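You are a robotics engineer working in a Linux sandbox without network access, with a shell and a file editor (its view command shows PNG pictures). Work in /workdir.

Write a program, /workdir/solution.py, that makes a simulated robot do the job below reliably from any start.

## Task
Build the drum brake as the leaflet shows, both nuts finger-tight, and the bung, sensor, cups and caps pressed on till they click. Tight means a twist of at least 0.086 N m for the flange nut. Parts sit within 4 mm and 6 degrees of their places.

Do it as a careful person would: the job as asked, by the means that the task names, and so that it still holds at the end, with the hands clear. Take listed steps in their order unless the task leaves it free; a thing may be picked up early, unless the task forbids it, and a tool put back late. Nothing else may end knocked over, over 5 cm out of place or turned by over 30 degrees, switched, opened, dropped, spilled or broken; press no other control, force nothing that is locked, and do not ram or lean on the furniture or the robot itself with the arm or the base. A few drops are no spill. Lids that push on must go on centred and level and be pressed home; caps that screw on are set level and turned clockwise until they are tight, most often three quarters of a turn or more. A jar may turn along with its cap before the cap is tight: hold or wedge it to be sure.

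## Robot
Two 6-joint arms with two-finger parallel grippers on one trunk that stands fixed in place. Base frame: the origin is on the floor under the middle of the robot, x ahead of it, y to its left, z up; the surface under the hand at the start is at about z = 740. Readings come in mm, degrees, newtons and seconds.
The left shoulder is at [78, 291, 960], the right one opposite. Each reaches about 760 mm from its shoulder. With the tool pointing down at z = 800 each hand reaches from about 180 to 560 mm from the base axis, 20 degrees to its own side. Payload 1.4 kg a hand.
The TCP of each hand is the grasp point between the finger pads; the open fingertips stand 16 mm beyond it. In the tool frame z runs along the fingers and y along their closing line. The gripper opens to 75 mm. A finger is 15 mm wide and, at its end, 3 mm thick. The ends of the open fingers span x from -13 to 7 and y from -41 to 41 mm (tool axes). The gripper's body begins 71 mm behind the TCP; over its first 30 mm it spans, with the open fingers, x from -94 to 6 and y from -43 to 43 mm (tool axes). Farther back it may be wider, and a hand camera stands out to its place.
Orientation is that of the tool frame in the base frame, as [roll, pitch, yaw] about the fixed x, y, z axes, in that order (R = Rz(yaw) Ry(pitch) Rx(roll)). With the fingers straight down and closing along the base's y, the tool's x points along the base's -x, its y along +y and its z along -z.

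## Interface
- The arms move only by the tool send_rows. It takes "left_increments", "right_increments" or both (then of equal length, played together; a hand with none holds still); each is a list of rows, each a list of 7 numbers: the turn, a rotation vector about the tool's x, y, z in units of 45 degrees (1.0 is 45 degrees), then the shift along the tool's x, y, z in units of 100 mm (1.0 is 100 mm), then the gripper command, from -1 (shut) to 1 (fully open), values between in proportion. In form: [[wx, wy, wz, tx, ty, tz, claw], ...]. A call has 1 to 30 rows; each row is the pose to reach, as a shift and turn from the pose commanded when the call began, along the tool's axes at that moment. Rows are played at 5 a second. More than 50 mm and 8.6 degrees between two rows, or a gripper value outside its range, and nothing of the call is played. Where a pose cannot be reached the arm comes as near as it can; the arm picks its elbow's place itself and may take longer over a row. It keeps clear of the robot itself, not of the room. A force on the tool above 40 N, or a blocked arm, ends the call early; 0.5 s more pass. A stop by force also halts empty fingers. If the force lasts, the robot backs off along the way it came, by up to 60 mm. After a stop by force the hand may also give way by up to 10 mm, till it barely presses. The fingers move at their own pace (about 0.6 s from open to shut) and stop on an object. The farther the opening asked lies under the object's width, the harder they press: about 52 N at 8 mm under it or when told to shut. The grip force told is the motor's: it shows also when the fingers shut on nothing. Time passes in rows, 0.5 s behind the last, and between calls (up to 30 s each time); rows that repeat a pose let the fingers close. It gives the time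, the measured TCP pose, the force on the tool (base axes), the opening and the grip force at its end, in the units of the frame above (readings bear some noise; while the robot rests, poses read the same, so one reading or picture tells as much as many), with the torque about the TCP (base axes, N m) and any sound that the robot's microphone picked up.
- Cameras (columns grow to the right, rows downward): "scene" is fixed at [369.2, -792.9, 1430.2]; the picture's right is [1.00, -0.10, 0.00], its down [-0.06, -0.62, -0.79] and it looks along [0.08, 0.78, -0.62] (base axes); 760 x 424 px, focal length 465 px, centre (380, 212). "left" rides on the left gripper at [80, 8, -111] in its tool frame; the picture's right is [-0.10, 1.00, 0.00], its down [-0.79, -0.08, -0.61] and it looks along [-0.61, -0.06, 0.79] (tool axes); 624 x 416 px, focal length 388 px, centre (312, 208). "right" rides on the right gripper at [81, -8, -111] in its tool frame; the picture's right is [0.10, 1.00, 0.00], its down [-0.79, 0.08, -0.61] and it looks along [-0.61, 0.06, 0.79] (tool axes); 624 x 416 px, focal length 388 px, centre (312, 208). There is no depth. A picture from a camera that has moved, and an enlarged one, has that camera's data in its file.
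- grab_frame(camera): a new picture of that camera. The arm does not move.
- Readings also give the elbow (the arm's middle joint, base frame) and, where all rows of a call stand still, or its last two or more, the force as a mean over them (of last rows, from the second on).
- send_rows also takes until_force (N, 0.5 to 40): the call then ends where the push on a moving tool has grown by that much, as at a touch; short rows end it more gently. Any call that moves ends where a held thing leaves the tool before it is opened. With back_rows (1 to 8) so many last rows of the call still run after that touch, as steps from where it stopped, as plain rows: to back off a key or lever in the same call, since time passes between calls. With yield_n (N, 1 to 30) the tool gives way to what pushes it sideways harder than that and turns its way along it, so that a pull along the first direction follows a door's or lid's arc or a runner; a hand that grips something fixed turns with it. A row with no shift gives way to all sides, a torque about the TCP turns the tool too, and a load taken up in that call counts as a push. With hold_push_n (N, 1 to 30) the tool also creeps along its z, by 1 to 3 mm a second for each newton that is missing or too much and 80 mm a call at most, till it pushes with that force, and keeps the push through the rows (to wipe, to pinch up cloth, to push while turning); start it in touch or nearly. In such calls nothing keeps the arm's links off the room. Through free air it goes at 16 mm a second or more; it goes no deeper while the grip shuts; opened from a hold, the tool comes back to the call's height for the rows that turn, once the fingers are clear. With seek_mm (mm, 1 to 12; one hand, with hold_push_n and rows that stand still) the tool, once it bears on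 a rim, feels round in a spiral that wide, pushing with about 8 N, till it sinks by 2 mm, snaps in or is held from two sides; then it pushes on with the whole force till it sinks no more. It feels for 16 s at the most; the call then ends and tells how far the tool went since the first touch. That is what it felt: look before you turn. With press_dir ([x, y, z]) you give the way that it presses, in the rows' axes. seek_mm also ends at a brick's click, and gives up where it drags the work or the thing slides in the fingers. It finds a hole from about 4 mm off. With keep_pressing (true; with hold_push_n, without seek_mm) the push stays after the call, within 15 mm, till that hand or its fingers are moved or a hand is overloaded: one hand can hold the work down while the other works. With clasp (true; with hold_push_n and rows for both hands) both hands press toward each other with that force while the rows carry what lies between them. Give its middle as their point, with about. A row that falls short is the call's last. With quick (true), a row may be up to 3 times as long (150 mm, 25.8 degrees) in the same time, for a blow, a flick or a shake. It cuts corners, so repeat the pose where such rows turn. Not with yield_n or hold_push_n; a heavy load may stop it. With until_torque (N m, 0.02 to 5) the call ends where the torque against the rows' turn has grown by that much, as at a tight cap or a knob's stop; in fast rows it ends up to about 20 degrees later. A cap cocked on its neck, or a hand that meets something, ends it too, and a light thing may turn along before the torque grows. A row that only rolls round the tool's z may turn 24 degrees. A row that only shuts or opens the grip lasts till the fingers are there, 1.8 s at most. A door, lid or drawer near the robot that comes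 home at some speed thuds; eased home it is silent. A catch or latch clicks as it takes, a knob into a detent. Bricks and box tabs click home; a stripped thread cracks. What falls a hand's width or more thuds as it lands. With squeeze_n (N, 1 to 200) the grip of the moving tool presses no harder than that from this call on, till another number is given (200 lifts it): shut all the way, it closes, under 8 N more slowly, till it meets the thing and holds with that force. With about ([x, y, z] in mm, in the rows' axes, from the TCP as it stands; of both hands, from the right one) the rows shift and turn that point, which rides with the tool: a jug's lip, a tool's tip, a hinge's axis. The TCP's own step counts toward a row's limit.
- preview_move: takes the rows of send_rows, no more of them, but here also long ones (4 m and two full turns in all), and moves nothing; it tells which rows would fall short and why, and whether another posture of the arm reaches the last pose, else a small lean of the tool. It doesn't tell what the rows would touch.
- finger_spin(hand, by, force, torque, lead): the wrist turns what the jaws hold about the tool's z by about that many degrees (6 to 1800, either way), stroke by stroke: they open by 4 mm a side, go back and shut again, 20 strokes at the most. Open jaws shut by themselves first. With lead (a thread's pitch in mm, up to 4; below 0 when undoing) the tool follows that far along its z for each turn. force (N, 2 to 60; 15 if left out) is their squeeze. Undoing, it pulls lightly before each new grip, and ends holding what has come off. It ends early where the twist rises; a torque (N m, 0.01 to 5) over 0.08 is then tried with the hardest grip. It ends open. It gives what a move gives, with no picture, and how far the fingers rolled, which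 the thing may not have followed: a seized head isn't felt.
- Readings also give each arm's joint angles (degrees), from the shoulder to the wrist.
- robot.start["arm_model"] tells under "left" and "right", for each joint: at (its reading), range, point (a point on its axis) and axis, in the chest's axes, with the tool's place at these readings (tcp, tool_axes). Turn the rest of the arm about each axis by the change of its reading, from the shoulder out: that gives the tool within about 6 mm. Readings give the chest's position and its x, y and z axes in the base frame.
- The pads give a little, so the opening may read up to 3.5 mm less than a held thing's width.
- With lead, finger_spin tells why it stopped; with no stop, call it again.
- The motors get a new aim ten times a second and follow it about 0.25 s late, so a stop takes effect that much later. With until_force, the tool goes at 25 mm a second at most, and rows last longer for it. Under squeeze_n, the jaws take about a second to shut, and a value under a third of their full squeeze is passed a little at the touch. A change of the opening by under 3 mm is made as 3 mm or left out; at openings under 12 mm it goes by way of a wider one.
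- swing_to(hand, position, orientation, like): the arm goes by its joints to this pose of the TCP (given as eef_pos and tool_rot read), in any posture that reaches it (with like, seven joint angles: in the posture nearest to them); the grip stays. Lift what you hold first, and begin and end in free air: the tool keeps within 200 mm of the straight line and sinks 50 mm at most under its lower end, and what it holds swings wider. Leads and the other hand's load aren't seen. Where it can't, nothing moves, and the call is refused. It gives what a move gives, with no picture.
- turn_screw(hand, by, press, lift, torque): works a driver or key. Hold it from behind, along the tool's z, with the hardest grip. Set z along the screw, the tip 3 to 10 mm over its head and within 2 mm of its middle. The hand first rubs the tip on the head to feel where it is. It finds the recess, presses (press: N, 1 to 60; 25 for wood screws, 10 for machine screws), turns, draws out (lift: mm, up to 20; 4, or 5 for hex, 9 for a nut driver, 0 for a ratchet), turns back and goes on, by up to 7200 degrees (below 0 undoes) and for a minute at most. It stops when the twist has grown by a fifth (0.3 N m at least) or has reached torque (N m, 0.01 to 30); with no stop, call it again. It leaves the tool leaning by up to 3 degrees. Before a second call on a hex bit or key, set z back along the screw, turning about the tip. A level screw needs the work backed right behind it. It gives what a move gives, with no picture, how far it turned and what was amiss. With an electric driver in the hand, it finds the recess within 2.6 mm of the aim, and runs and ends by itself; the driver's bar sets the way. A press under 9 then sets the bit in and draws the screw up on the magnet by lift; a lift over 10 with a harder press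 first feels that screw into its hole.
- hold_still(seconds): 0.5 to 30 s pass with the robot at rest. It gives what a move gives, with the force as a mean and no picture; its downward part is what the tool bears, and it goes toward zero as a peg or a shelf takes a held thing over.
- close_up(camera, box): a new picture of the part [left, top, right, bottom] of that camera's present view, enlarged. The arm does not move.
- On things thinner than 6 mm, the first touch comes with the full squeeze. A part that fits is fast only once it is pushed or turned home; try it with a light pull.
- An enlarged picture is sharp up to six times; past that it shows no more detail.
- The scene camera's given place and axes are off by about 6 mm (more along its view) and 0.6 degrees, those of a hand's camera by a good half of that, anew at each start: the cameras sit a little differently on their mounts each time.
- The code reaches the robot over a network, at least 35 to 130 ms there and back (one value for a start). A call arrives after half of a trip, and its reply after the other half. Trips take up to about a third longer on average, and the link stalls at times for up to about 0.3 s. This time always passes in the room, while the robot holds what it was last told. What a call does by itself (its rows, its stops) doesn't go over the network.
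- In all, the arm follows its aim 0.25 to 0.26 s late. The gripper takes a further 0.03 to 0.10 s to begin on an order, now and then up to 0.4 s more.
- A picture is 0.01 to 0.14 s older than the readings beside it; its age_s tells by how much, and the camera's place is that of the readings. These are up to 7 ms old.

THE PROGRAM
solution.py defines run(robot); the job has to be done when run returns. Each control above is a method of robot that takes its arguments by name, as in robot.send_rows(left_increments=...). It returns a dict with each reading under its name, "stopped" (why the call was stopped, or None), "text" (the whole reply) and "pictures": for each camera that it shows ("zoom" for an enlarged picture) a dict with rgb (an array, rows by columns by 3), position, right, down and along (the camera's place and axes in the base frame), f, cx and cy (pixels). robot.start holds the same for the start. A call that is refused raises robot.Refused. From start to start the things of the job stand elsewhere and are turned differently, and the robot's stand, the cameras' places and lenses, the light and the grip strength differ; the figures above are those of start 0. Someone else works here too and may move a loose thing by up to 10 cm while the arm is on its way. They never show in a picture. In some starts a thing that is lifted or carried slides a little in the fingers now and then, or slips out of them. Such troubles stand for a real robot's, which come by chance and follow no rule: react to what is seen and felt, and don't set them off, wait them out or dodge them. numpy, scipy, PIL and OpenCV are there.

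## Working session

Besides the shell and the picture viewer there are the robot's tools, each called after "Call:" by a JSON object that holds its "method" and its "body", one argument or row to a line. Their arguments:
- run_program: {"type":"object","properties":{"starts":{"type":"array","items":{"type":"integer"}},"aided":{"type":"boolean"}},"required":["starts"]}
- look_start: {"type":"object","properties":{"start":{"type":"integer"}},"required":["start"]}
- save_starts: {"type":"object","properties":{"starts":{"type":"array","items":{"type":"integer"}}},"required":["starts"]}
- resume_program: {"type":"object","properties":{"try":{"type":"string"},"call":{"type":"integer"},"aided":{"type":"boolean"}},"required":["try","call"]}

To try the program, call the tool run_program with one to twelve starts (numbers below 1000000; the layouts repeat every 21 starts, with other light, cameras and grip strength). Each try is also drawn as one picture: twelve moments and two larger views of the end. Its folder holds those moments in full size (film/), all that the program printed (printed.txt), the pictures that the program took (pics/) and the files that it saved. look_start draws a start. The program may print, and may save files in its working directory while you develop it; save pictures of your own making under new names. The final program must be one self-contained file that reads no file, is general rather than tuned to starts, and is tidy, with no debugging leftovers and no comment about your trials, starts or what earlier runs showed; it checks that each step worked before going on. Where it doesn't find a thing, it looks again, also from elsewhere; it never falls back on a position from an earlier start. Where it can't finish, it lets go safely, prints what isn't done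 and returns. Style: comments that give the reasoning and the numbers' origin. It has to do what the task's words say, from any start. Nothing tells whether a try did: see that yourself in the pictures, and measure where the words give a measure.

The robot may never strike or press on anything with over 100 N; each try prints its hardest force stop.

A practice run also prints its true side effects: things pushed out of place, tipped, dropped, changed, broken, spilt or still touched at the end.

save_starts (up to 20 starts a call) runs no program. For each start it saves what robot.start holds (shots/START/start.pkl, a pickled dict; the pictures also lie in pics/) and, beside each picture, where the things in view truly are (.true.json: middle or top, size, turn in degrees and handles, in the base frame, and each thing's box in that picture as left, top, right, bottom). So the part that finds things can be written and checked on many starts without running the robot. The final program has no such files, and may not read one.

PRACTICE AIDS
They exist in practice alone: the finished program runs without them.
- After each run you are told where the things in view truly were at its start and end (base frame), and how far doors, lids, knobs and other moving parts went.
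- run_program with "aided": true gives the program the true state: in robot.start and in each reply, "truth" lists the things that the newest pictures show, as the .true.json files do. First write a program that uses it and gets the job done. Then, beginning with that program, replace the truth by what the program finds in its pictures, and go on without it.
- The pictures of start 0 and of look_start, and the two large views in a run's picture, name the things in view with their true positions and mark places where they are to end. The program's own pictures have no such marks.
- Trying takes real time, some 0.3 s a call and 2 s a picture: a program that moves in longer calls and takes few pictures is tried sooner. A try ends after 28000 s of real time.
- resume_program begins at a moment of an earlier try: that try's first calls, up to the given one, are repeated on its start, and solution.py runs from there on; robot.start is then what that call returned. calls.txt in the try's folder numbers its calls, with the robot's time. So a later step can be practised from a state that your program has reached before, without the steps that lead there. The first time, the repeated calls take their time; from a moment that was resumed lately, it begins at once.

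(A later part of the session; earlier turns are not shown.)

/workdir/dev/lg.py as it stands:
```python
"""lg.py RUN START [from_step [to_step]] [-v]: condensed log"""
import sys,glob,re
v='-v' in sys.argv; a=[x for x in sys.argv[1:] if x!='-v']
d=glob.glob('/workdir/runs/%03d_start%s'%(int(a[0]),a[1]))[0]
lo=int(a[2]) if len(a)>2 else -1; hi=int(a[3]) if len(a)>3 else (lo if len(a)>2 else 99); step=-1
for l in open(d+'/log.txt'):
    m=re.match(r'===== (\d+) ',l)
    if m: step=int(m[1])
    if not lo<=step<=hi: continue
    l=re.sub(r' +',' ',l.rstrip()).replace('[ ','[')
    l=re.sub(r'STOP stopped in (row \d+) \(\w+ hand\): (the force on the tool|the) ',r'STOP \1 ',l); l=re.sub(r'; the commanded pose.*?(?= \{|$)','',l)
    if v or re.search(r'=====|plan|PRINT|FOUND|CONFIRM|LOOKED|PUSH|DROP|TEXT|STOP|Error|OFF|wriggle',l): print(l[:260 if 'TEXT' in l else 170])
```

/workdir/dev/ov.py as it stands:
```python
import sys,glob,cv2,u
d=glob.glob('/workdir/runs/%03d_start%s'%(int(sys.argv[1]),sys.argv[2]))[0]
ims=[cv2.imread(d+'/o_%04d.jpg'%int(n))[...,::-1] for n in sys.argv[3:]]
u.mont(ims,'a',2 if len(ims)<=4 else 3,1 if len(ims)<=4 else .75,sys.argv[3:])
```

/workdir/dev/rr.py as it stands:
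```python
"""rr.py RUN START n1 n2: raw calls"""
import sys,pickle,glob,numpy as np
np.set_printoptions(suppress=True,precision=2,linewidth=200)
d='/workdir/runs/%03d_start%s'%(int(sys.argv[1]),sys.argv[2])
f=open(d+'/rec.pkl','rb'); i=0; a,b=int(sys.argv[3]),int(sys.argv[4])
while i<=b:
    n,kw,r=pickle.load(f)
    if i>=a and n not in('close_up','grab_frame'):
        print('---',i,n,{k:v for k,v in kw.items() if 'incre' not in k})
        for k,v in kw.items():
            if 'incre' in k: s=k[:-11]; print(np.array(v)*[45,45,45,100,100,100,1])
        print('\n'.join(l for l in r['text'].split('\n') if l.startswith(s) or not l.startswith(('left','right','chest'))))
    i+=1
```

Call:
{"method": "run_program", "body": {
  "starts": [37,22,33,21,29,35]
}}

```text
start 37: the program ran to its end; ended at 1628 s after 923 calls; force stops 0; side effects: none; picture: runs/041_start37/film.png
truly, at the start (base frame, mm): wheel cylinder middle [441.0, 170.0, 757.0], turned -91.0 degrees; anchor block middle [354.0, 328.0, 749.0], turned -67.0 degrees; anchor cover plate middle [445.0, 377.0, 754.0], turned -99.0 degrees; leading brake shoe middle [571.0, 160.0, 756.0], turned -107.0 degrees; green hold-down spring middle [397.0, -269.0, 747.0], turned -114.0 degrees; trailing brake shoe middle [511.0, -116.0, 756.0], turned -72.0 degrees; green hold-down spring middle [548.0, -284.0, 747.0], turned -124.0 degrees; handbrake lever middle [592.0, 353.0, 760.0], turned -9.0 degrees; adjuster pawl middle [559.0, 360.0, 760.0], turned -9.0 degrees; adjuster strut middle [496.0, 368.0, 757.0], turned -99.0 degrees; red return spring middle [759.0, -254.0, 746.0], turned -117.0 degrees; blue return spring middle [594.0, -322.0, 746.0], turned -99.0 degrees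; spring cup middle [341.0, -256.0, 744.0], turned -102.0 degrees; teal pivot cap middle [327.0, -133.0, 745.0], turned -111.0 degrees; flange nut middle [347.0, 157.0, 746.0], turned -119.0 degrees; spring cup middle [392.0, -360.0, 744.0], turned -61.0 degrees
truly, at the end (base frame, mm): wheel cylinder middle [607.0, 40.0, 785.0], turned -90.0 degrees; anchor block middle [457.0, 40.0, 777.0], turned -90.0 degrees; anchor cover plate middle [457.0, 40.0, 788.0], turned 90.0 degrees; leading brake shoe middle [532.0, 102.0, 784.0], turned -90.0 degrees; green hold-down spring middle [535.0, 120.0, 793.0], turned -116.0 degrees; trailing brake shoe middle [533.0, -23.0, 784.0], turned -90.0 degrees; green hold-down spring middle [536.0, -41.0, 793.0], turned -35.0 degrees; handbrake lever middle [540.0, -12.0, 793.0], turned -90.0 degrees; adjuster pawl middle [567.0, 86.0, 793.0], turned -91.0 degrees; adjuster strut middle [564.0, 39.0, 793.0], turned -89.0 degrees; red return spring middle [584.0, 39.0, 795.0], turned -91.0 degrees; blue return spring middle [479.0, 40.0, 792.0], turned -90.0 degrees; spring cup middle [535.0, -39.0, 805.0], turned 153.0 degrees; teal pivot cap middle [583.0, 99.0, 797.0], turned -22.0 degrees; flange nut middle [457.0, 55.0, 795.0], turned -112.0 degrees; spring cup middle [535.0, 119.0, 805.0], turned 135.0 degrees
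red spring: the fingers didn't get hold of it
red spring: there is no way to take it
red spring: there is no way to take it
The brake is built.

start 22: the program ran to its end; ended at 1519 s after 840 calls; force stops 0; side effects: none; picture: runs/041_start22/film.png
truly, at the start (base frame, mm): wheel cylinder middle [398.0, 240.0, 757.0], turned -89.0 degrees; anchor block middle [471.0, 382.0, 749.0], turned -110.0 degrees; anchor cover plate middle [540.0, 403.0, 754.0], turned -92.0 degrees; leading brake shoe middle [524.0, 176.0, 756.0], turned -84.0 degrees; green hold-down spring middle [559.0, -255.0, 747.0], turned -66.0 degrees; trailing brake shoe middle [510.0, -89.0, 756.0], turned -107.0 degrees; green hold-down spring middle [615.0, -249.0, 747.0], turned -63.0 degrees; handbrake lever middle [689.0, 399.0, 760.0], turned -2.0 degrees; adjuster pawl middle [655.0, 402.0, 760.0], turned -2.0 degrees; adjuster strut middle [592.0, 401.0, 757.0], turned -92.0 degrees; red return spring middle [757.0, -275.0, 746.0], turned -87.0 degrees; blue return spring middle [689.0, -283.0, 746.0], turned -99.0 degrees; spring cup middle [443.0, -276.0, 744.0], turned -62.0 degrees; teal pivot cap middle [465.0, -218.0, 745.0], turned -80.0 degrees; flange nut middle [344.0, 105.0, 746.0], turned -68.0 degrees; spring cup middle [545.0, -330.0, 744.0], turned -73.0 degrees
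truly, at the end (base frame, mm): wheel cylinder middle [607.0, 40.0, 785.0], turned -90.0 degrees; anchor block middle [457.0, 40.0, 777.0], turned 90.0 degrees; anchor cover plate middle [457.0, 40.0, 788.0], turned -90.0 degrees; leading brake shoe middle [533.0, 103.0, 784.0], turned -90.0 degrees; trailing brake shoe middle [533.0, -23.0, 784.0], turned -90.0 degrees; green hold-down spring middle [533.0, -41.0, 793.0], turned 12.0 degrees; handbrake lever middle [540.0, -12.0, 793.0], turned -90.0 degrees; adjuster pawl middle [567.0, 87.0, 793.0], turned -90.0 degrees; adjuster strut middle [564.0, 39.0, 793.0], turned -90.0 degrees; red return spring middle [584.0, 40.0, 795.0], turned -90.0 degrees; blue return spring middle [478.0, 40.0, 792.0], turned -90.0 degrees; spring cup middle [535.0, 119.0, 805.0], turned -46.0 degrees; teal pivot cap middle [584.0, -20.0, 797.0], turned -42.0 degrees; flange nut middle [457.0, 55.0, 795.0], turned -51.0 degrees; spring cup middle [535.0, -39.0, 805.0], turned 107.0 degrees; teal pivot cap middle [583.0, 100.0, 797.0], turned 48.0 degrees
wheel cylinder: it isn't where it was seen
flange nut: the fingers have ridden up on it
pivot cap: it has slipped out of the fingers
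The brake is built.

start 33: the program ran to its end; ended at 1329 s after 769 calls; force stops 1, the hardest at 40 N; side effects: none; picture: runs/041_start33/film.png
truly, at the start (base frame, mm): wheel cylinder middle [415.0, 132.0, 757.0], turned -67.0 degrees; anchor block middle [342.0, 242.0, 749.0], turned -58.0 degrees; anchor cover plate middle [588.0, 392.0, 754.0], turned -90.0 degrees; leading brake shoe middle [511.0, 244.0, 756.0], turned -91.0 degrees; green hold-down spring middle [457.0, -279.0, 747.0], turned -75.0 degrees; trailing brake shoe middle [570.0, -134.0, 756.0], turned -58.0 degrees; green hold-down spring middle [497.0, -313.0, 747.0], turned -115.0 degrees; handbrake lever middle [737.0, 392.0, 760.0], turned 0.0 degrees; adjuster pawl middle [703.0, 394.0, 760.0], turned 0.0 degrees; adjuster strut middle [640.0, 392.0, 757.0], turned -90.0 degrees; red return spring middle [637.0, -296.0, 746.0], turned -77.0 degrees; blue return spring middle [573.0, -296.0, 746.0], turned -104.0 degrees; spring cup middle [368.0, -240.0, 744.0], turned -100.0 degrees; teal pivot cap middle [426.0, -133.0, 745.0], turned -91.0 degrees; flange nut middle [406.0, 54.0, 746.0], turned -85.0 degrees; spring cup middle [570.0, -384.0, 744.0], turned -95.0 degrees
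truly, at the end (base frame, mm): wheel cylinder middle [607.0, 40.0, 785.0], turned -90.0 degrees; anchor block middle [457.0, 40.0, 777.0], turned -90.0 degrees; anchor cover plate middle [457.0, 40.0, 788.0], turned -91.0 degrees; leading brake shoe middle [532.0, 101.0, 784.0], turned -90.0 degrees; trailing brake shoe middle [533.0, -23.0, 784.0], turned -90.0 degrees; handbrake lever middle [737.0, 392.0, 760.0], turned 0.0 degrees; adjuster pawl middle [345.0, 23.0, 747.0], turned 30.0 degrees; red return spring middle [637.0, -296.0, 746.0], turned -77.0 degrees; blue return spring middle [573.0, -296.0, 746.0], turned -104.0 degrees; teal pivot cap middle [426.0, -133.0, 745.0], turned -91.0 degrees; flange nut middle [457.0, 25.0, 795.0], turned -170.0 degrees; spring cup middle [535.0, -39.0, 805.0], turned -36.0 degrees; teal pivot cap middle [359.0, -100.0, 745.0], turned -82.0 degrees; flange nut middle [457.0, 55.0, 795.0], turned -169.0 degrees; wheel speed sensor middle [508.0, 69.0, 787.0], turned -37.0 degrees; yellow inspection bung middle [511.0, 18.0, 777.0], turned -150.0 degrees
wheel cylinder: it has slid too far in the fingers
pawl: it isn't where it was seen
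ine 1486, in look_for
    if kind in [one.kind for one in found if self.confirm(self.take(one), SLID if one.rough else NUDGED)]:
                                                          ~~~~~~~~~^^^^^
  File "solution.py", line 2153, in g
    if after: after(s,r,b,*a,**k)
              ~~~~~^^^^^^^^^^^^^^
  File "solution.py", line 2192, in _took
    def _took(s,t,b,one): L('FOUND',t.kind.name,t.middle,'%.0f %.0f'%(heading(t.pose),lean(t.pose)),'score %.2f'%one.score,'rough'*one.rough)
                                                                                                                           ~~~~~~~^~~~~~~~~~
TypeError: can't multiply sequence by non-int of type 'numpy.bool'

start 21: the program ran to its end; ended at 304 s after 150 calls; force stops 0; side effects: none; picture: runs/041_start21/film.png
truly, at the start (base frame, mm): wheel cylinder middle [451.0, 302.0, 757.0], turned -94.0 degrees; anchor block middle [400.0, 244.0, 749.0], turned -72.0 degrees; anchor cover plate middle [550.0, 367.0, 754.0], turned -84.0 degrees; leading brake shoe middle [563.0, 177.0, 756.0], turned -100.0 degrees; green hold-down spring middle [507.0, -227.0, 747.0], turned -55.0 degrees; trailing brake shoe middle [519.0, -86.0, 756.0], turned -95.0 degrees; green hold-down spring middle [577.0, -246.0, 747.0], turned -95.0 degrees; handbrake lever middle [698.0, 383.0, 760.0], turned 6.0 degrees; adjuster pawl middle [664.0, 382.0, 760.0], turned 6.0 degrees; adjuster strut middle [602.0, 373.0, 757.0], turned -84.0 degrees; red return spring middle [637.0, -271.0, 746.0], turned -89.0 degrees; blue return spring middle [574.0, -323.0, 746.0], turned -124.0 degrees; spring cup middle [412.0, -256.0, 744.0], turned -56.0 degrees; teal pivot cap middle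 [354.0, -161.0, 745.0], turned -127.0 degrees; flange nut middle [423.0, 93.0, 746.0], turned -60.0 degrees; spring cup middle [425.0, -362.0, 744.0], turned -115.0 degrees
truly, at the end (base frame, mm): wheel cylinder middle [451.0, 302.0, 757.0], turned -94.0 degrees; anchor cover plate middle [550.0, 367.0, 754.0], turned -84.0 degrees; leading brake shoe middle [564.0, 236.0, 756.0], turned -108.0 degrees; green hold-down spring middle [507.0, -227.0, 747.0], turned -55.0 degrees; trailing brake shoe middle [519.0, -86.0, 756.0], turned -95.0 degrees; green hold-down spring middle [577.0, -246.0, 747.0], turned -95.0 degrees; handbrake lever middle [698.0, 383.0, 760.0], turned 6.0 degrees; adjuster pawl middle [664.0, 382.0, 760.0], turned 6.0 degrees; adjuster strut middle [602.0, 373.0, 757.0], turned -84.0 degrees; red return spring middle [637.0, -271.0, 746.0], turned -89.0 degrees; blue return spring middle [574.0, -323.0, 746.0], turned -124.0 degrees; spring cup middle [412.0, -256.0, 744.0], turned -56.0 degrees; teal pivot cap middle [354.0, -161.0, 745.0], turned -127.0 degrees; spring cup middle [425.0, -362.0, 744.0], turned -115.0 degrees; teal pivot cap middle [390.0, -108.0, 745.0], turned -93.0 degrees; flange nut middle [371.0, -25.0, 746.0], turned -87.0 degrees
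bung: it has slipped out of the fingers
ine 1486, in look_for
    if kind in [one.kind for one in found if self.confirm(self.take(one), SLID if one.rough else NUDGED)]:
                                                          ~~~~~~~~~^^^^^
  File "solution.py", line 2153, in g
    if after: after(s,r,b,*a,**k)
              ~~~~~^^^^^^^^^^^^^^
  File "solution.py", line 2192, in _took
    def _took(s,t,b,one): L('FOUND',t.kind.name,t.middle,'%.0f %.0f'%(heading(t.pose),lean(t.pose)),'score %.2f'%one.score,'rough'*one.rough)
                                                                                                                           ~~~~~~~^~~~~~~~~~
TypeError: can't multiply sequence by non-int of type 'numpy.bool'

start 29: the program ran to its end; ended at 1674 s after 991 calls; force stops 0; side effects: none; picture: runs/041_start29/film.png
truly, at the start (base frame, mm): wheel cylinder middle [399.0, 202.0, 757.0], turned -119.0 degrees; anchor block middle [323.0, 289.0, 749.0], turned -83.0 degrees; anchor cover plate middle [449.0, 381.0, 754.0], turned -70.0 degrees; leading brake shoe middle [539.0, 240.0, 756.0], turned -99.0 degrees; green hold-down spring middle [621.0, -256.0, 747.0], turned -124.0 degrees; trailing brake shoe middle [580.0, -145.0, 756.0], turned -75.0 degrees; green hold-down spring middle [443.0, -195.0, 747.0], turned -73.0 degrees; handbrake lever middle [589.0, 431.0, 760.0], turned 20.0 degrees; adjuster pawl middle [557.0, 422.0, 760.0], turned 20.0 degrees; adjuster strut middle [498.0, 398.0, 757.0], turned -70.0 degrees; red return spring middle [728.0, -234.0, 746.0], turned -92.0 degrees; blue return spring middle [560.0, -343.0, 746.0], turned -111.0 degrees; spring cup middle [445.0, -264.0, 744.0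], turned -77.0 degrees; teal pivot cap middle [446.0, -158.0, 745.0], turned -93.0 degrees; flange nut middle [340.0, 117.0, 746.0], turned -84.0 degrees; spring cup middle [430.0, -314.0, 744.0], turned -109.0 degrees
truly, at the end (base frame, mm): wheel cylinder middle [607.0, 40.0, 785.0], turned -89.0 degrees; anchor block middle [457.0, 40.0, 777.0], turned -90.0 degrees; anchor cover plate middle [456.0, 40.0, 788.0], turned 90.0 degrees; leading brake shoe middle [533.0, 103.0, 784.0], turned -90.0 degrees; green hold-down spring middle [535.0, -42.0, 793.0], turned -34.0 degrees; trailing brake shoe middle [533.0, -22.0, 784.0], turned -90.0 degrees; handbrake lever middle [539.0, -11.0, 793.0], turned -90.0 degrees; adjuster strut middle [564.0, 41.0, 793.0], turned -90.0 degrees; red return spring middle [584.0, 41.0, 795.0], turned 90.0 degrees; blue return spring middle [479.0, 39.0, 792.0], turned -90.0 degrees; spring cup middle [535.0, -39.0, 805.0], turned -168.0 degrees; teal pivot cap middle [584.0, -20.0, 797.0], turned -79.0 degrees; flange nut middle [457.0, 55.0, 795.0], turned -114.0 degrees; spring cup middle [535.0, 119.0, 805.0], turned -93.0 degrees; teal pivot cap middle [584.0, 101.0, 797.0], turned -18.0 degrees; flange nut middle [457.0, 25.0, 795.0], turned -177.0 degrees
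hold-down spring: it doesn't go onto its seat
The brake is built.

start 35: the program ran to its end; ended at 1715 s after 986 calls; force stops 0; side effects: none; picture: runs/041_start35/film.png
truly, at the start (base frame, mm): wheel cylinder middle [407.0, 170.0, 757.0], turned -105.0 degrees; anchor block middle [357.0, 337.0, 749.0], turned -127.0 degrees; anchor cover plate middle [450.0, 384.0, 754.0], turned -78.0 degrees; leading brake shoe middle [560.0, 181.0, 756.0], turned -117.0 degrees; green hold-down spring middle [466.0, -185.0, 747.0], turned -97.0 degrees; trailing brake shoe middle [527.0, -114.0, 756.0], turned -84.0 degrees; green hold-down spring middle [593.0, -356.0, 747.0], turned -115.0 degrees; handbrake lever middle [596.0, 415.0, 760.0], turned 12.0 degrees; adjuster pawl middle [562.0, 410.0, 760.0], turned 12.0 degrees; adjuster strut middle [501.0, 394.0, 757.0], turned -78.0 degrees; red return spring middle [652.0, -297.0, 746.0], turned -106.0 degrees; spring cup middle [381.0, -267.0, 744.0], turned -85.0 degrees; teal pivot cap middle [324.0, -104.0, 745.0], turned -103.0 degrees; flange nut middle [424.0, 94.0, 746.0], turned -113.0 degrees; spring cup middle [331.0, -257.0, 744.0], turned -118.0 degrees; flange nut middle [385.0, -67.0, 746.0], turned -58.0 degrees
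truly, at the end (base frame, mm): wheel cylinder middle [607.0, 40.0, 785.0], turned -90.0 degrees; anchor block middle [457.0, 40.0, 777.0], turned 90.0 degrees; anchor cover plate middle [457.0, 40.0, 788.0], turned -90.0 degrees; leading brake shoe middle [533.0, 103.0, 784.0], turned -90.0 degrees; trailing brake shoe middle [532.0, -23.0, 784.0], turned -90.0 degrees; green hold-down spring middle [535.0, -41.0, 793.0], turned -29.0 degrees; handbrake lever middle [538.0, -12.0, 793.0], turned -89.0 degrees; adjuster strut middle [564.0, 41.0, 793.0], turned -91.0 degrees; red return spring middle [584.0, 40.0, 795.0], turned -91.0 degrees; blue return spring middle [478.0, 40.0, 792.0], turned -91.0 degrees; spring cup middle [535.0, 119.0, 805.0], turned -69.0 degrees; teal pivot cap middle [584.0, 101.0, 797.0], turned -75.0 degrees; flange nut middle [457.0, 25.0, 795.0], turned -171.0 degrees; spring cup middle [535.0, -39.0, 805.0], turned 137.0 degrees; teal pivot cap middle [583.0, -20.0, 797.0], turned -49.0 degrees; flange nut middle [457.0, 55.0, 795.0], turned -113.0 degrees
flange nut: the fingers have ridden up on it
flange nut: the fingers have ridden up on it
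flange nut: the fingers have ridden up on it
flange nut: the fingers have ridden up on it
flange nut: the fingers have ridden up on it
flange nut: the fingers have ridden up on it
flange nut: the fingers have ridden up on it
The brake is built.
```

```bash
cd /workdir/dev; sed -i "s/'rough'\*one.rough/'rough'*int(one.rough)/" dv.py; python3 lg.py 41 37 16 -v | cut -c1-200 | grep -v "see backing" | head -90
```

```text
===== 16 red spring
plan red spring [758.0 -260.0 740.0] 154 0 NONE None
773 travel l by [-271.8 339.7 79.7] miss [2.3 0.2 -1.2] 0.4 f[1.7 -0.8 0.0] w27.8
774 travel r by [415.1 58.8 -127.5] miss [0.6 -2.7 3.2] 0.5 f[-1.5 -0.5 0.6] w32.6
 see red spring q0.74 moved [-1.8 -1.4 -2.1 0.4 -0.1 -1.7]
776 glide r by [13.2 3.8 -31.0] miss [1.5 1.2 0.4] 0.7 f[-3.5 0.1 1.0] w32.6
 see red spring q0.76 moved [-0.4 1.5 -0.3 0.1 -0.0 -0.1]
778 glide r by [-1.9 0.3 -17.9] miss [-1.4 -0.2 -0.3] 0.6 f[-3.3 0.4 1.8] w32.6 {'until_force': 9.0}
779 send r [718.6 -313.6 757.0] r4 tw0.02 f[-2.7 -0.2 1.0] w0.0
780 send r [718.8 -313.6 757.1] r4 tw0.00 f[-1.5 -0.1 0.4] w33.0
781 glide r by [1.0 0.2 2.6] miss [1.3 -0.4 0.3] 0.5 f[-2.6 0.0 1.3] w33.0
782 glide r by [-1.3 0.4 14.5] miss [-1.4 0.4 -3.6] 0.2 f[3.5 -0.2 -1.4] w33.0
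PRINT 782 red spring: the fingers didn't get hold of it
783 travel r by [-79.3 39.7 94.9] miss [1.2 -1.1 -1.1] 0.3 f[4.2 0.3 -0.1] w33.0
FOUND red spring [770.9 -249.0 745.8] 173 0 score 0.72
786 travel r by [47.1 45.8 -33.4] miss [2.4 -0.9 3.3] 0.8 f[-4.5 -1.4 0.9] w33.0
 see red spring q0.75 moved [-1.7 0.6 0.4 -0.1 0.1 0.1]
 OFF [184.6 -286.8 -49.2 0.2 -0.2 -7.4]
788 travel r by [2.0 -60.9 -5.0] miss [1.6 0.7 1.5] 0.6 f[-2.9 0.6 0.6] w33.0
 see red spring q0.79 moved [1.1 1.5 0.1 0.1 0.0 0.0]
 OFF [185.5 -285.5 -49.2 0.1 -0.2 -7.4]
CONFIRM red spring True [769.7 -247.5 745.8] 173 0
LOOKED for red spring True calls 7 cpu 16
plan red spring [769.7 -247.5 740.0] 173 0 NONE None
PRINT 789 red spring: there is no way to take it
790 travel r by [-40.8 27.4 35.1] miss [1.3 -0.9 -0.1] 0.4 f[-1.1 -0.7 -1.2] w33.0
FOUND red spring [770.3 -250.0 745.8] 173 0 score 0.71
793 travel r by [33.4 34.3 -34.4] miss [0.3 -0.8 2.8] 0.1 f[0.3 0.2 0.6] w33.0
 see red spring q0.75 moved [-0.8 2.9 0.5 -0.1 0.1 0.1]
 OFF [185.1 -285.7 -49.1 0.1 -0.2 -7.4]
795 travel r by [5.1 -59.0 -4.5] miss [2.3 0.4 3.5] 0.8 f[-4.7 0.4 0.7] w33.0
 see red spring q0.79 moved [-0.1 0.5 -1.3 0.1 -0.1 -0.1]
 OFF [185.5 -285.0 -49.2 0.1 -0.2 -7.4]
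CONFIRM red spring True [769.7 -247.0 745.8] 173 0
LOOKED for red spring True calls 7 cpu 16
plan red spring [769.7 -247.0 740.0] 173 0 NONE None
PRINT 796 red spring: there is no way to take it
797 travel r by [-42.5 26.9 32.0] miss [1.3 -1.6 -1.5] 0.3 f[3.5 -0.1 -1.0] w33.0
FOUND red spring [770.9 -249.8 745.8] 173 0 score 0.70
800 travel r by [34.0 34.8 -33.0] miss [1.8 -1.0 3.8] 0.5 f[-4.2 -0.3 0.8] w33.0
 see red spring q0.75 moved [-1.3 0.8 0.8 -0.2 0.2 0.0]
 OFF [184.8 -287.6 -49.1 0.2 -0.2 -7.3]
802 travel r by [2.8 -60.8 -5.2] miss [2.2 0.2 2.5] 0.7 f[-3.9 0.0 0.4] w33.0
 see red spring q0.80 moved [0.4 1.9 -0.4 0.0 -0.1 0.0]
 OFF [185.4 -286.2 -49.1 0.2 -0.2 -7.3]
CONFIRM red spring True [769.6 -248.1 745.8] 173 0
LOOKED for red spring True calls 7 cpu 16
plan red spring [769.6 -248.1 740.0] 173 0 right cost 12.9 lean 52 w64 in 0 out 0 (array([51.3, -10.4, -8.3]), array([33.7, -42.3, -45.2])) (75, 75) RELAY [360.0 0.0]
804 travel r by [45.5 47.2 -32.4] miss [-0.4 -2.1 0.7] 0.2 f[-3.9 -0.3 0.2] w74.6
 see red spring q0.79 moved [0.1 -0.4 1.1 -0.0 0.2 -0.0]
806 glide r by [17.6 -0.3 -25.2] miss [-3.2 -1.1 4.3] 1.1 f[-4.9 -1.1 0.4] w74.6
 see red spring q0.79 moved [-0.3 1.6 -0.7 -0.1 -0.1 0.2]
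808 glide r by [2.4 2.1 -4.0] miss [-4.3 -0.5 -2.1] 0.5 f[0.8 -0.9 0.5] w74.6
809 glide r by [2.9 0.6 0.7] miss [-2.5 0.1 0.8] 0.1 f[2.5 -0.3 0.3] w74.6
810 glide r by [2.7 0.2 -0.2] miss [-2.2 0.1 0.8] 0.2 f[-5.0 -0.9 0.4] w74.6
811 glide r by [2.0 -0.0 -0.5] miss [-3.6 -0.5 -2.7] 0.5 f[2.6 -0.1 -0.1] w74.6
812 glide r by [2.8 0.2 1.1] miss [-3.6 -0.3 -2.6] 0.2 f[4.0 0.4 -0.3] w74.6
813 glide r by [6.5 0.5 -10.4] miss [-5.5 -0.2 3.8] 0.4 f[-5.2 -0.8 1.2] w74.6 {'until_force': 9.0}
814 glide r by [4.4 0.2 -3.5] miss [-5.5 -1.1 -2.7] 0.3 f[3.7 0.9 0.9] w74.6
815 glide r by [3.9 0.7 1.1] miss [-2.4 -0.8 2.2] 0.4 f[-4.5 -0.9 0.9] w74.6
816 glide r by [3.0 0.8 -0.9] miss [-4.3 -0.5 -2.4] 0.3 f[4.2 0.1 -0.5] w74.6
817 glide r by [3.1 0.5 0.9] miss [-3.6 -0.5 -1.8] 0.1 f[4.9 0.2 -0.1] w74.9
818 glide r by [3.3 0.5 1.4] miss [-3.3 -0.5 -1.4] 0.0 f[5.3 0.2 -1.5] w74.6
819 send r [749.0 -247.4 757.0] r-8 tw0.02 f[4.9 1.2 -1.4] w62.7
820 glide r by [0.0 0.0 40.0] miss [0.7 0.1 -0.5] 0.2 f[3.7 1.2 -0.9] w62.7 {'until_force': 20.0}
 see red spring q0.81
823 travel r by [-410.3 247.6 -19.7] miss [0.7 -0.1 0.2] 0.5 f[-0.4 0.0 1.5] w62.7
 see red spring q0.70
 OFF [-221.7 -36.0 -29.3 0.0 0.5 -0.1]
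825 glide r by [-1.1 0.6 -14.6] miss [0.0 -0.6 0.2] 0.3 f[0.2 0.3 0.8] w62.7
826 glide r by [-0.0 0.6 -16.2] miss [4.6 0.6 11.9] 1.8 f[0.1 1.5 -0.5] w62.7 STOP row 5 changed by as much as was asked {'until_force': 6}
827 send r [342.2 1.2 757.9] r-49 tw-0.01 f[0.1 0.8 -0.5] w74.6
828 glide r by [0.0 0.0 45.0] miss [-1.3 -1.4 -1.7] 0.5 f[0.6 0.5 -1.6] w74.6
 see red spring q0.78 moved [-1.2 0.2 1.6 0.2 -0.1 0.4]
plan red spring [363.4 -0.3 740.3] -0 0 left cost 7.5 lean 32 w64 in 0 out 0 (array([21.7, 24.1, 45.7]), array([28.4, 15.1, 26.0])) (75, 75)
831 travel r by [-50.7 -374.1 130.0] miss [2.6 0.0 0.8] 0.9 f[1.6 0.2 0.3] w74.6
833 travel l by [53.7 -375.5 -121.4] miss [3.8 2.0 1.7] 0.4 f[0.2 0.3 0.5] w74.9
 see red spring q0.78 moved [1.5 -1.4 2.6 -0.1 -0.4 -0.0]
835 glide l by [8.8 -3.2 -29.9] miss [-0.4 0.3 -0.4] 0.4 f[-1.3 1.5 0.8] w74.9
 see red spring q0.78 moved [-0.7 -0.9 0.0 -0.0 -0.0 -0.1]
837 glide l by [-0.4 -1.2 -13.6] miss [1.8 -0.6 -0.1] 0.5 f[-0.6 0.0 1.5] w74.9 {'until_force': 9.0}
838 send l [359.0 -1.3 762.6] r43 tw-0.04 f[0.1 0.8 1.3] w62.7
839 glide l by [0.0 0.0 40.0] miss [-0.7 0.6 -2.8] 0.3 f[0.8 0.2 -1.4] w62.7 {'until_force': 20.0}
 see red spring q0.70
841 travel l by [220.5 38.0 37.0] miss [2.1 2.0 2.7] 0.7 f[-0.6 0.4 1.0] w62.7
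 see leading sh q0.78 moved [-2.1 -2.5 -1.9 -0.3 0.2 0.0]
 see trailing s q0.76 moved [-0.4 0.8 -1.3 0.3 -0.0 -0.3]
 see red spring q0.82
 OFF [4.0 3.9 30.8 -0.0 -0.3 0.9]
843 glide l by [-3.9 -3.9 -17.2] miss [0.5 0.2 0.2] 0.4 f[-0.7 0.7 1.1] w62.7
```

```bash
cd /workdir/dev; python3 lg.py 41 35 7 8 -v | cut -c1-130 | grep -v "see backing" | grep -n -B14 -A4 "ridden" | head -150
```

```text
166- OFF [-0.3 0.9 8.4 1.8 0.5 -0.2]
167-419 send l [458.0 19.8 820.6] r-24 tw-0.01 f[-2.2 1.7 0.2] w33.0
168-420 glide l by [0.0 0.0 45.0] miss [-0.3 0.1 -4.3] 0.3 f[0.7 0.6 -1.4] w33.0
169- see flange nut q0.71
170- OFF [-0.1 0.9 8.7 1.6 -0.1 0.1]
171-422 travel l by [-0.5 1.9 -20.1] miss [-3.5 3.5 1.2] 0.7 f[0.6 -0.6 2.0] w23.0
172- see flange nut q0.70
173- OFF [0.0 0.8 8.5 1.4 -0.5 0.1]
174-424 glide l by [3.2 -2.3 -21.0] miss [-0.8 0.0 -1.0] 0.7 f[-3.5 1.8 0.5] w23.0 {'until_force': 9.0}
175-425 send l [456.8 21.3 819.2] r-44 tw0.02 f[1.4 -0.2 1.1] w13.7
176-426 send l [458.7 22.6 819.1] r-102 tw0.08 f[2.1 -1.6 0.3] w13.7 {'quick': True, 'until_torque': 0.13}
177-427 send l [458.6 22.4 819.2] r-102 tw0.02 f[1.3 -0.3 -0.7] w23.8
178-428 send l [459.4 20.1 824.7] r-45 tw-0.03 f[3.2 -4.4 7.9] w23.5 {'quick': True}
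179-429 send l [456.4 20.2 825.3] r-45 tw-0.00 f[-2.2 0.5 4.6] w0.0
180:PRINT 429 flange nut: the fingers have ridden up on it
181-430 travel l by [0.5 1.2 15.4] miss [-4.3 1.7 -4.0] 1.4 f[2.0 -1.0 -0.1] w23.0
182- see flange nut q0.71 moved [0.0 0.1 0.2 0.0 -0.1 -3.0]
183- OFF [0.1 0.9 8.5 1.3 -0.6 2.3]
184-432 glide l by [3.3 -1.3 -15.2] miss [-0.7 0.1 4.0] 0.5 f[-1.8 1.4 -0.5] w23.0 {'until_force': 9.0}
185-433 send l [456.7 22.5 826.0] r-44 tw-0.01 f[-2.0 1.9 0.8] w0.0
186:PRINT 433 flange nut: the fingers have ridden up on it
187-434 travel l by [0.2 -1.1 14.8] miss [-2.8 2.9 -0.8] 0.8 f[1.0 -0.4 -0.2] w23.0
188- see flange nut q0.68 moved [0.1 0.1 0.1 0.1 -0.1 -0.8]
189- OFF [0.1 0.9 8.5 1.3 -0.7 1.6]
190-436 glide l by [2.2 -2.8 -18.7] miss [-0.7 1.5 -0.7] 0.5 f[-0.8 0.5 -0.1] w23.0 {'until_force': 9.0}
--
204-450 send l [458.4 23.1 819.8] r-103 tw-0.00 f[-4.8 3.8 -1.4] w12.0 {'quick': True, 'until_torque': 0.13}
205-451 send l [458.2 22.8 820.0] r-102 tw0.02 f[0.3 0.5 -0.1] w23.0
206-452 send l [456.3 21.0 821.6] r-45 tw-0.01 f[-0.3 0.0 1.0] w23.0 {'quick': True}
207-453 send l [456.5 21.3 820.8] r-45 tw-0.01 f[-0.2 -1.3 1.7] w11.9
208-454 send l [458.3 22.9 820.1] r-103 tw0.01 f[-4.6 2.8 0.2] w11.9 {'quick': True, 'until_torque': 0.13}
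209-455 send l [457.9 22.4 820.6] r-102 tw0.01 f[-0.2 0.9 -0.7] w22.9
210-456 send l [455.9 21.7 819.3] r-45 tw-0.04 f[1.8 -1.6 0.3] w22.9 {'quick': True}
211-457 send l [456.1 21.8 818.4] r-45 tw-0.00 f[1.6 -1.5 0.7] w12.0
212-458 send l [459.1 23.1 818.2] r-103 tw0.04 f[-2.9 3.2 0.6] w12.0 {'quick': True, 'until_torque': 0.13}
213-459 send l [459.8 21.8 820.0] r-103 tw-0.01 f[-1.9 1.4 -0.3] w23.0
214-460 send l [454.0 23.2 817.0] r-44 tw-0.02 f[2.6 -2.9 -0.2] w23.0 {'quick': True}
215- see flange nut q0.14
216- OFF [0.1 0.9 7.4 1.5 -0.3 -28.1]
217-462 send l [454.7 19.0 822.9] r-44 tw0.02 f[-2.8 -0.5 6.1] w0.0
218:PRINT 462 flange nut: the fingers have ridden up on it
219-463 travel l by [2.2 2.4 16.8] miss [-5.2 1.1 -3.9] 1.3 f[2.2 -1.2 -0.6] w23.0
220- see flange nut q0.72 moved [-0.0 0.0 0.1 -0.2 -0.2 13.1]
221- OFF [0.1 0.9 7.5 1.2 -0.6 -15.0]
222-465 glide l by [5.0 0.4 -15.9] miss [-1.3 0.4 1.7] 0.3 f[1.8 -1.0 -0.3] w23.0 {'until_force': 9.0}
223-466 send l [456.5 22.1 821.5] r-44 tw0.00 f[1.3 -1.5 1.0] w12.0
224-467 send l [460.0 23.5 821.0] r-103 tw0.04 f[1.8 -2.6 2.3] w11.9 {'quick': True, 'until_torque': 0.13}
225-468 send l [459.8 22.9 820.7] r-103 tw0.03 f[-1.5 1.5 0.4] w22.9
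226-469 send l [456.0 23.6 818.2] r-45 tw0.01 f[3.0 -2.0 0.7] w22.9 {'quick': True}
227-470 send l [456.4 20.5 822.7] r-44 tw-0.02 f[-2.6 -0.4 5.6] w0.0
228:PRINT 470 flange nut: the fingers have ridden up on it
229-471 travel l by [0.4 0.9 17.0] miss [-4.1 2.7 -3.6] 1.3 f[0.7 0.5 -1.1] w23.0
230- see flange nut q0.72 moved [0.1 0.1 0.0 0.1 -0.3 -12.1]
231- OFF [0.2 1.0 7.4 1.0 -0.8 -22.5]
232-473 glide l by [3.4 -1.2 -16.0] miss [-0.9 0.9 2.4] 0.3 f[-2.4 0.7 -0.1] w23.0 {'until_force': 9.0}
233-474 send l [456.2 22.8 822.1] r-44 tw0.01 f[2.4 -2.6 1.5] w11.9
234-475 send l [460.0 23.5 821.2] r-103 tw0.03 f[-1.0 -1.3 5.5] w11.9 {'quick': True, 'until_torque': 0.13}
235-476 send l [459.9 23.1 821.9] r-103 tw-0.01 f[0.6 -0.8 0.0] w22.9
236-477 send l [458.1 21.1 819.8] r-45 tw-0.03 f[3.0 -3.0 6.4] w22.8 {'quick': True}
237-478 send l [455.0 19.6 822.0] r-44 tw0.01 f[-1.5 -0.6 6.3] w0.0
238:PRINT 478 flange nut: the fingers have ridden up on it
239-479 travel l by [1.8 1.8 17.6] miss [-5.3 2.4 -4.0] 1.4 f[1.4 -0.6 -0.9] w23.0
240- see flange nut q0.72 moved [0.0 0.0 0.1 0.1 -0.0 -5.6]
241- OFF [0.2 1.0 7.3 0.9 -0.8 -23.0]
242-481 glide l by [4.2 -1.8 -16.0] miss [-0.4 0.4 0.4] 0.3 f[1.1 -1.4 -0.8] w23.0 {'until_force': 9.0}
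--
276-514 send l [455.6 22.0 817.4] r-45 tw-0.04 f[-0.7 0.8 0.3] w23.0 {'quick': True}
277-515 send l [456.0 22.9 814.4] r-45 tw-0.03 f[-4.3 4.0 0.4] w12.2
278-516 send l [459.7 22.7 814.7] r-102 tw0.04 f[-3.3 3.8 0.4] w12.2 {'quick': True, 'until_torque': 0.13}
279-517 send l [459.9 22.4 815.0] r-102 tw0.00 f[0.6 -0.8 -0.6] w23.2
280-518 send l [456.2 21.8 817.4] r-45 tw-0.01 f[2.4 -1.2 -0.4] w23.2 {'quick': True}
281-519 send l [455.9 22.2 817.2] r-45 tw-0.02 f[-0.1 0.0 0.1] w12.0
282-520 send l [459.5 22.9 816.3] r-103 tw-0.02 f[-3.6 2.8 -0.5] w12.0 {'quick': True, 'until_torque': 0.13}
283-521 send l [459.4 22.4 816.6] r-103 tw-0.00 f[0.0 -0.3 -0.2] w23.0
284-522 send l [455.3 22.6 817.0] r-45 tw-0.01 f[0.9 -2.4 0.0] w23.0 {'quick': True}
285-523 send l [455.9 22.6 815.4] r-45 tw-0.01 f[1.9 -1.6 -0.8] w12.0
286-524 send l [460.0 22.8 815.3] r-102 tw0.08 f[-4.3 2.5 0.4] w12.0 {'quick': True, 'until_torque': 0.13}
287-525 send l [459.7 22.4 815.3] r-102 tw-0.00 f[-0.7 0.1 -0.5] w23.0
288-526 send l [453.8 23.6 814.5] r-45 tw0.01 f[0.5 -0.3 -0.5] w23.0 {'quick': True}
289-527 send l [461.0 18.8 820.6] r-45 tw-0.01 f[2.8 -3.9 7.5] w0.0
290:PRINT 527 flange nut: the fingers have ridden up on it
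291-528 travel l by [-4.2 2.7 16.9] miss [-2.3 2.8 -3.4] 1.6 f[2.0 -0.3 -0.8] w23.0
292- see flange nut q0.73 moved [-0.0 -0.1 -0.1 -0.1 -0.2 -24.4]
293- OFF [0.3 0.9 5.0 0.5 -0.9 -20.1]
294-530 glide l by [0.0 -3.6 -17.1] miss [-2.4 2.7 -0.2] 0.6 f[0.0 1.7 -0.2] w23.0 {'until_force': 9.0}
295-531 send l [456.7 22.9 818.7] r-44 tw-0.01 f[-3.0 3.0 0.2] w12.0
296-532 send l [459.7 21.4 818.1] r-102 tw0.06 f[3.6 -1.5 0.1] w12.0 {'quick': True, 'until_torque': 0.13}
297-533 send l [459.6 19.3 819.5] r-102 tw0.05 f[0.8 -0.5 0.4] w23.0
298-534 send l [456.8 17.5 819.5] r-44 tw0.02 f[-0.2 -0.5 0.3] w23.0 {'quick': True}
299-535 send l [457.9 17.0 821.8] r-44 tw0.02 f[1.3 -2.0 6.4] w0.0
300:PRINT 535 flange nut: the fingers have ridden up on it
301-536 travel l by [-1.1 4.5 15.4] miss [-2.6 2.6 -3.5] 1.5 f[-1.9 1.5 -1.4] w23.0
302- see flange nut q0.74 moved [-0.0 0.1 0.0 0.1 -0.1 -7.3]
303- OFF [0.3 0.9 4.9 0.4 -1.0 -21.9]
304-538 glide l by [2.5 -1.5 -16.5] miss [-0.6 -0.6 2.7] 0.6 f[-0.9 0.3 -0.6] w23.0 {'until_force': 9.0}
```

```bash
cd /workdir/dev; ls /workdir/runs/041_start35/o_04[2-6]*; python3 ov.py 41 35 423 431 461 464; python3 lg.py 41 35 8 -v | cut -c1-170 | sed -n 1,48p; python3 rr.py 41 35 427 429 | cut -c1-200
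```

```text
/workdir/runs/041_start35/o_0421.jpg
/workdir/runs/041_start35/o_0423.jpg
/workdir/runs/041_start35/o_0431.jpg
/workdir/runs/041_start35/o_0435.jpg
/workdir/runs/041_start35/o_0461.jpg
/workdir/runs/041_start35/o_0464.jpg
===== 8 flange nut
plan flange nut [425.8 89.7 740.0] 31 0 left cost 3.2 lean 40 w13 in 0 out 8 (array([40.0, 1.1, 1.3]), array([38.5, -11.8, -14.5])) (33, 33) RELAY [360.0 0.0]
378 travel l by [-51.9 51.0 -37.1] miss [-0.7 -1.3 1.1] 0.3 f[0.1 -0.3 0.8] w33.1
 see flange nut q0.73 moved [-3.6 -0.3 0.7 -0.2 0.0 5.5]
380 glide l by [8.9 -6.2 -29.3] miss [-2.4 1.6 -2.2] 0.4 f[-0.8 0.2 1.0] w33.1
 see flange nut q0.75 moved [-1.1 0.1 0.4 -0.1 0.0 0.2]
382 glide l by [1.3 -1.4 -9.7] miss [2.9 -1.7 1.1] 0.2 f[-0.1 0.6 0.5] w33.1 {'until_force': 9.0}
383 glide l by [-2.3 1.3 -1.3] miss [-0.5 0.2 -0.7] 0.4 f[1.4 -0.4 0.6] w33.1
384 send l [410.1 94.8 762.4] r7 tw0.00 f[0.9 -1.4 -0.4] w11.9
385 glide l by [-7.2 3.5 2.0] miss [-1.1 -0.4 -1.5] 0.1 f[1.2 -0.7 -1.1] w11.9 {'until_force': 20.0}
386 glide l by [1.1 0.4 39.5] miss [1.9 -1.2 1.3] 0.3 f[0.1 0.6 -1.0] w11.9 {'until_force': 20.0}
 see flange nut q0.81
388 travel l by [-50.7 -87.1 -21.0] miss [2.0 1.2 -0.5] 1.2 f[-0.7 -0.2 0.7] w11.9
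 see backing pl q0.62 moved [-1.7 1.5 -2.9 -0.2 0.5 0.3]
 see flange nut q0.81
 OFF [-93.1 -21.0 -29.0 0.6 -0.4 1.2]
390 glide l by [-3.6 -0.2 -14.6] miss [0.5 -0.5 1.1] 0.3 f[0.5 -0.9 0.2] w11.9
391 glide l by [-0.5 0.5 -17.1] miss [2.2 -3.2 12.3] 1.2 f[-0.2 -0.2 -1.2] w11.9 STOP row 4 changed by as much as was asked {'until_force': 6}
392 send l [354.5 8.2 763.9] r-14 tw0.01 f[-0.5 1.0 0.2] w32.9
393 glide l by [0.0 0.0 45.0] miss [-0.2 0.1 0.2] 0.4 f[-0.4 -0.5 -0.7] w32.9
 see flange nut q0.75 moved [0.8 -3.1 1.0 -0.1 -0.0 -0.0]
plan flange nut [363.0 -5.8 740.1] 0 0 left cost 0.7 lean 12 w13 in 0 out 0 (array([11.6, -3.0, -14.1]), array([10.9, -5.1, -24.4])) (33, 33)
395 travel l by [5.7 -8.9 2.1] miss [-2.3 2.2 0.9] 1.1 f[-0.5 1.0 1.1] w32.9
 see flange nut q0.74
397 glide l by [5.0 -6.7 -34.5] miss [-0.7 -0.2 -1.0] 0.5 f[-1.7 1.6 1.0] w32.9
 see flange nut q0.71
399 glide l by [0.3 0.5 -10.9] miss [1.1 -0.9 1.2] 0.2 f[0.4 -0.5 0.5] w32.9 {'until_force': 9.0}
400 glide l by [-0.9 0.7 -1.4] miss [-1.0 1.4 -2.7] 0.2 f[1.8 -1.0 -0.4] w32.9
401 glide l by [0.5 -0.7 1.4] miss [-0.1 0.3 -0.3] 0.1 f[-0.3 0.4 -0.9] w32.9
402 glide l by [0.3 -0.4 0.8] miss [-0.2 0.4 -0.7] 0.0 f[0.5 -0.1 -1.8] w32.9
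403 glide l by [0.2 -0.3 0.6] miss [1.8 -1.9 2.5] 0.3 f[0.3 -0.4 1.1] w32.9
404 glide l by [-0.8 0.8 -1.0] miss [-0.7 1.0 -0.3] 0.3 f[1.2 -0.7 -1.0] w32.9
405 send l [362.3 -4.2 765.2] r-13 tw0.02 f[-0.5 1.5 -0.4] w12.0
406 glide l by [0.0 0.0 40.0] miss [0.4 -0.6 -2.2] 0.2 f[0.9 0.6 -1.6] w12.0 {'until_force': 20.0}
 see flange nut q0.66
408 travel l by [93.8 27.1 42.9] miss [-0.6 1.7 1.0] 1.1 f[-3.0 1.8 0.0] w12.0
 see backing pl q0.72 moved [-0.8 -2.3 -0.6 -0.2 0.1 -0.3]
 see flange nut q0.77
 OFF [-0.1 3.7 33.5 1.6 0.5 0.4]
410 glide l by [0.0 -3.7 -13.5] miss [-0.6 0.2 0.5] 0.3 f[0.6 0.1 0.1] w12.0
 see backing pl q0.58 moved [0.3 1.2 -0.0 0.1 0.1 0.1]
 see flange nut q0.71
 OFF [-1.2 -0.6 20.9 1.3 0.6 -0.1]
412 wriggle l by [1.2 0.6 -9.9] miss [0.1 -0.4 -1.2] 0.2 f[0.5 0.2 0.7] w12.0
 see backing pl q0.58
 see flange nut q0.72
 OFF [-0.2 0.1 9.8 1.5 0.6 -0.1]
414 glide l by [0.1 -0.1 -1.3] miss [-0.2 0.3 0.5] 0.1 f[-1.7 1.0 0.1] w12.0 {'until_force': 12}
--- 427 send_rows {}
[[ 0.    0.    0.    0.    0.    0.   -0.39]]
time_s: 757.2
left_eef_pos: [460.8, 27.5, 819.9]
left_tool_rot: [-177.9, -2.3, 37.3]
left_force: [1.3, -0.3, -0.7]
left_mean force: [1.76, -1.71, -0.67]
left_ft_torque: [0.01, 0.01, 0.02]
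left_width: 23.8
left_grasp_force: 0.1
left_joint angles: [40.2, 53.9, 0.0, 63.0, 64.6, 92.7, -102.4]
left_elbow: [238.2, 148.9, 1116.0]
left joints allow a turn about the tool's z of: [10.0, -70.0]
--- 428 send_rows {'quick': True}
[[  0.15  -0.08 -18.86  -0.16  -0.05  -0.41  -0.39]
 [  0.27  -0.15 -32.56  -0.35  -0.01  -0.73  -0.39]
 [  0.4   -0.22 -46.27  -0.58   0.18  -0.96  -0.39]
 [  0.54  -0.29 -59.98  -0.73   0.84  -1.16  -0.39]
 [  0.54  -0.29 -59.98  -0.73   0.84  -1.16  -0.39]]
time_s: 759.0
left_eef_pos: [463.7, 25.4, 826.2]
left_tool_rot: [178.8, -2.5, 96.3]
left_force: [3.2, -4.4, 7.9]
left_ft_torque: [-0.1, 0.11, -0.03]
left_width: 23.5
left_grasp_force: 0.0
left_joint angles: [38.8, 71.5, 0.0, 27.7, 81.8, 92.7, -44.9]
left_elbow: [271.2, 131.1, 1043.9]
left joints allow a turn about the tool's z of: [70.0, -10.0]
--- 429 send_rows {}
[[ 0.  0.  0.  0.  0.  0. -1.]]
time_s: 760.0
left_eef_pos: [460.9, 25.3, 826.9]
left_tool_rot: [179.6, -2.5, 96.5]
left_force: [-2.2, 0.5, 4.6]
left_mean force: [-1.81, -0.43, 5.93]
left_ft_torque: [0.0, 0.02, 0.0]
left_width: 0.0
left_grasp_force: 38.3
left_joint angles: [38.8, 71.9, 0.0, 26.6, 83.0, 92.0, -44.8]
left_elbow: [271.0, 130.1, 1041.9]
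left joints allow a turn about the tool's z of: [70.0, -10.0]
```

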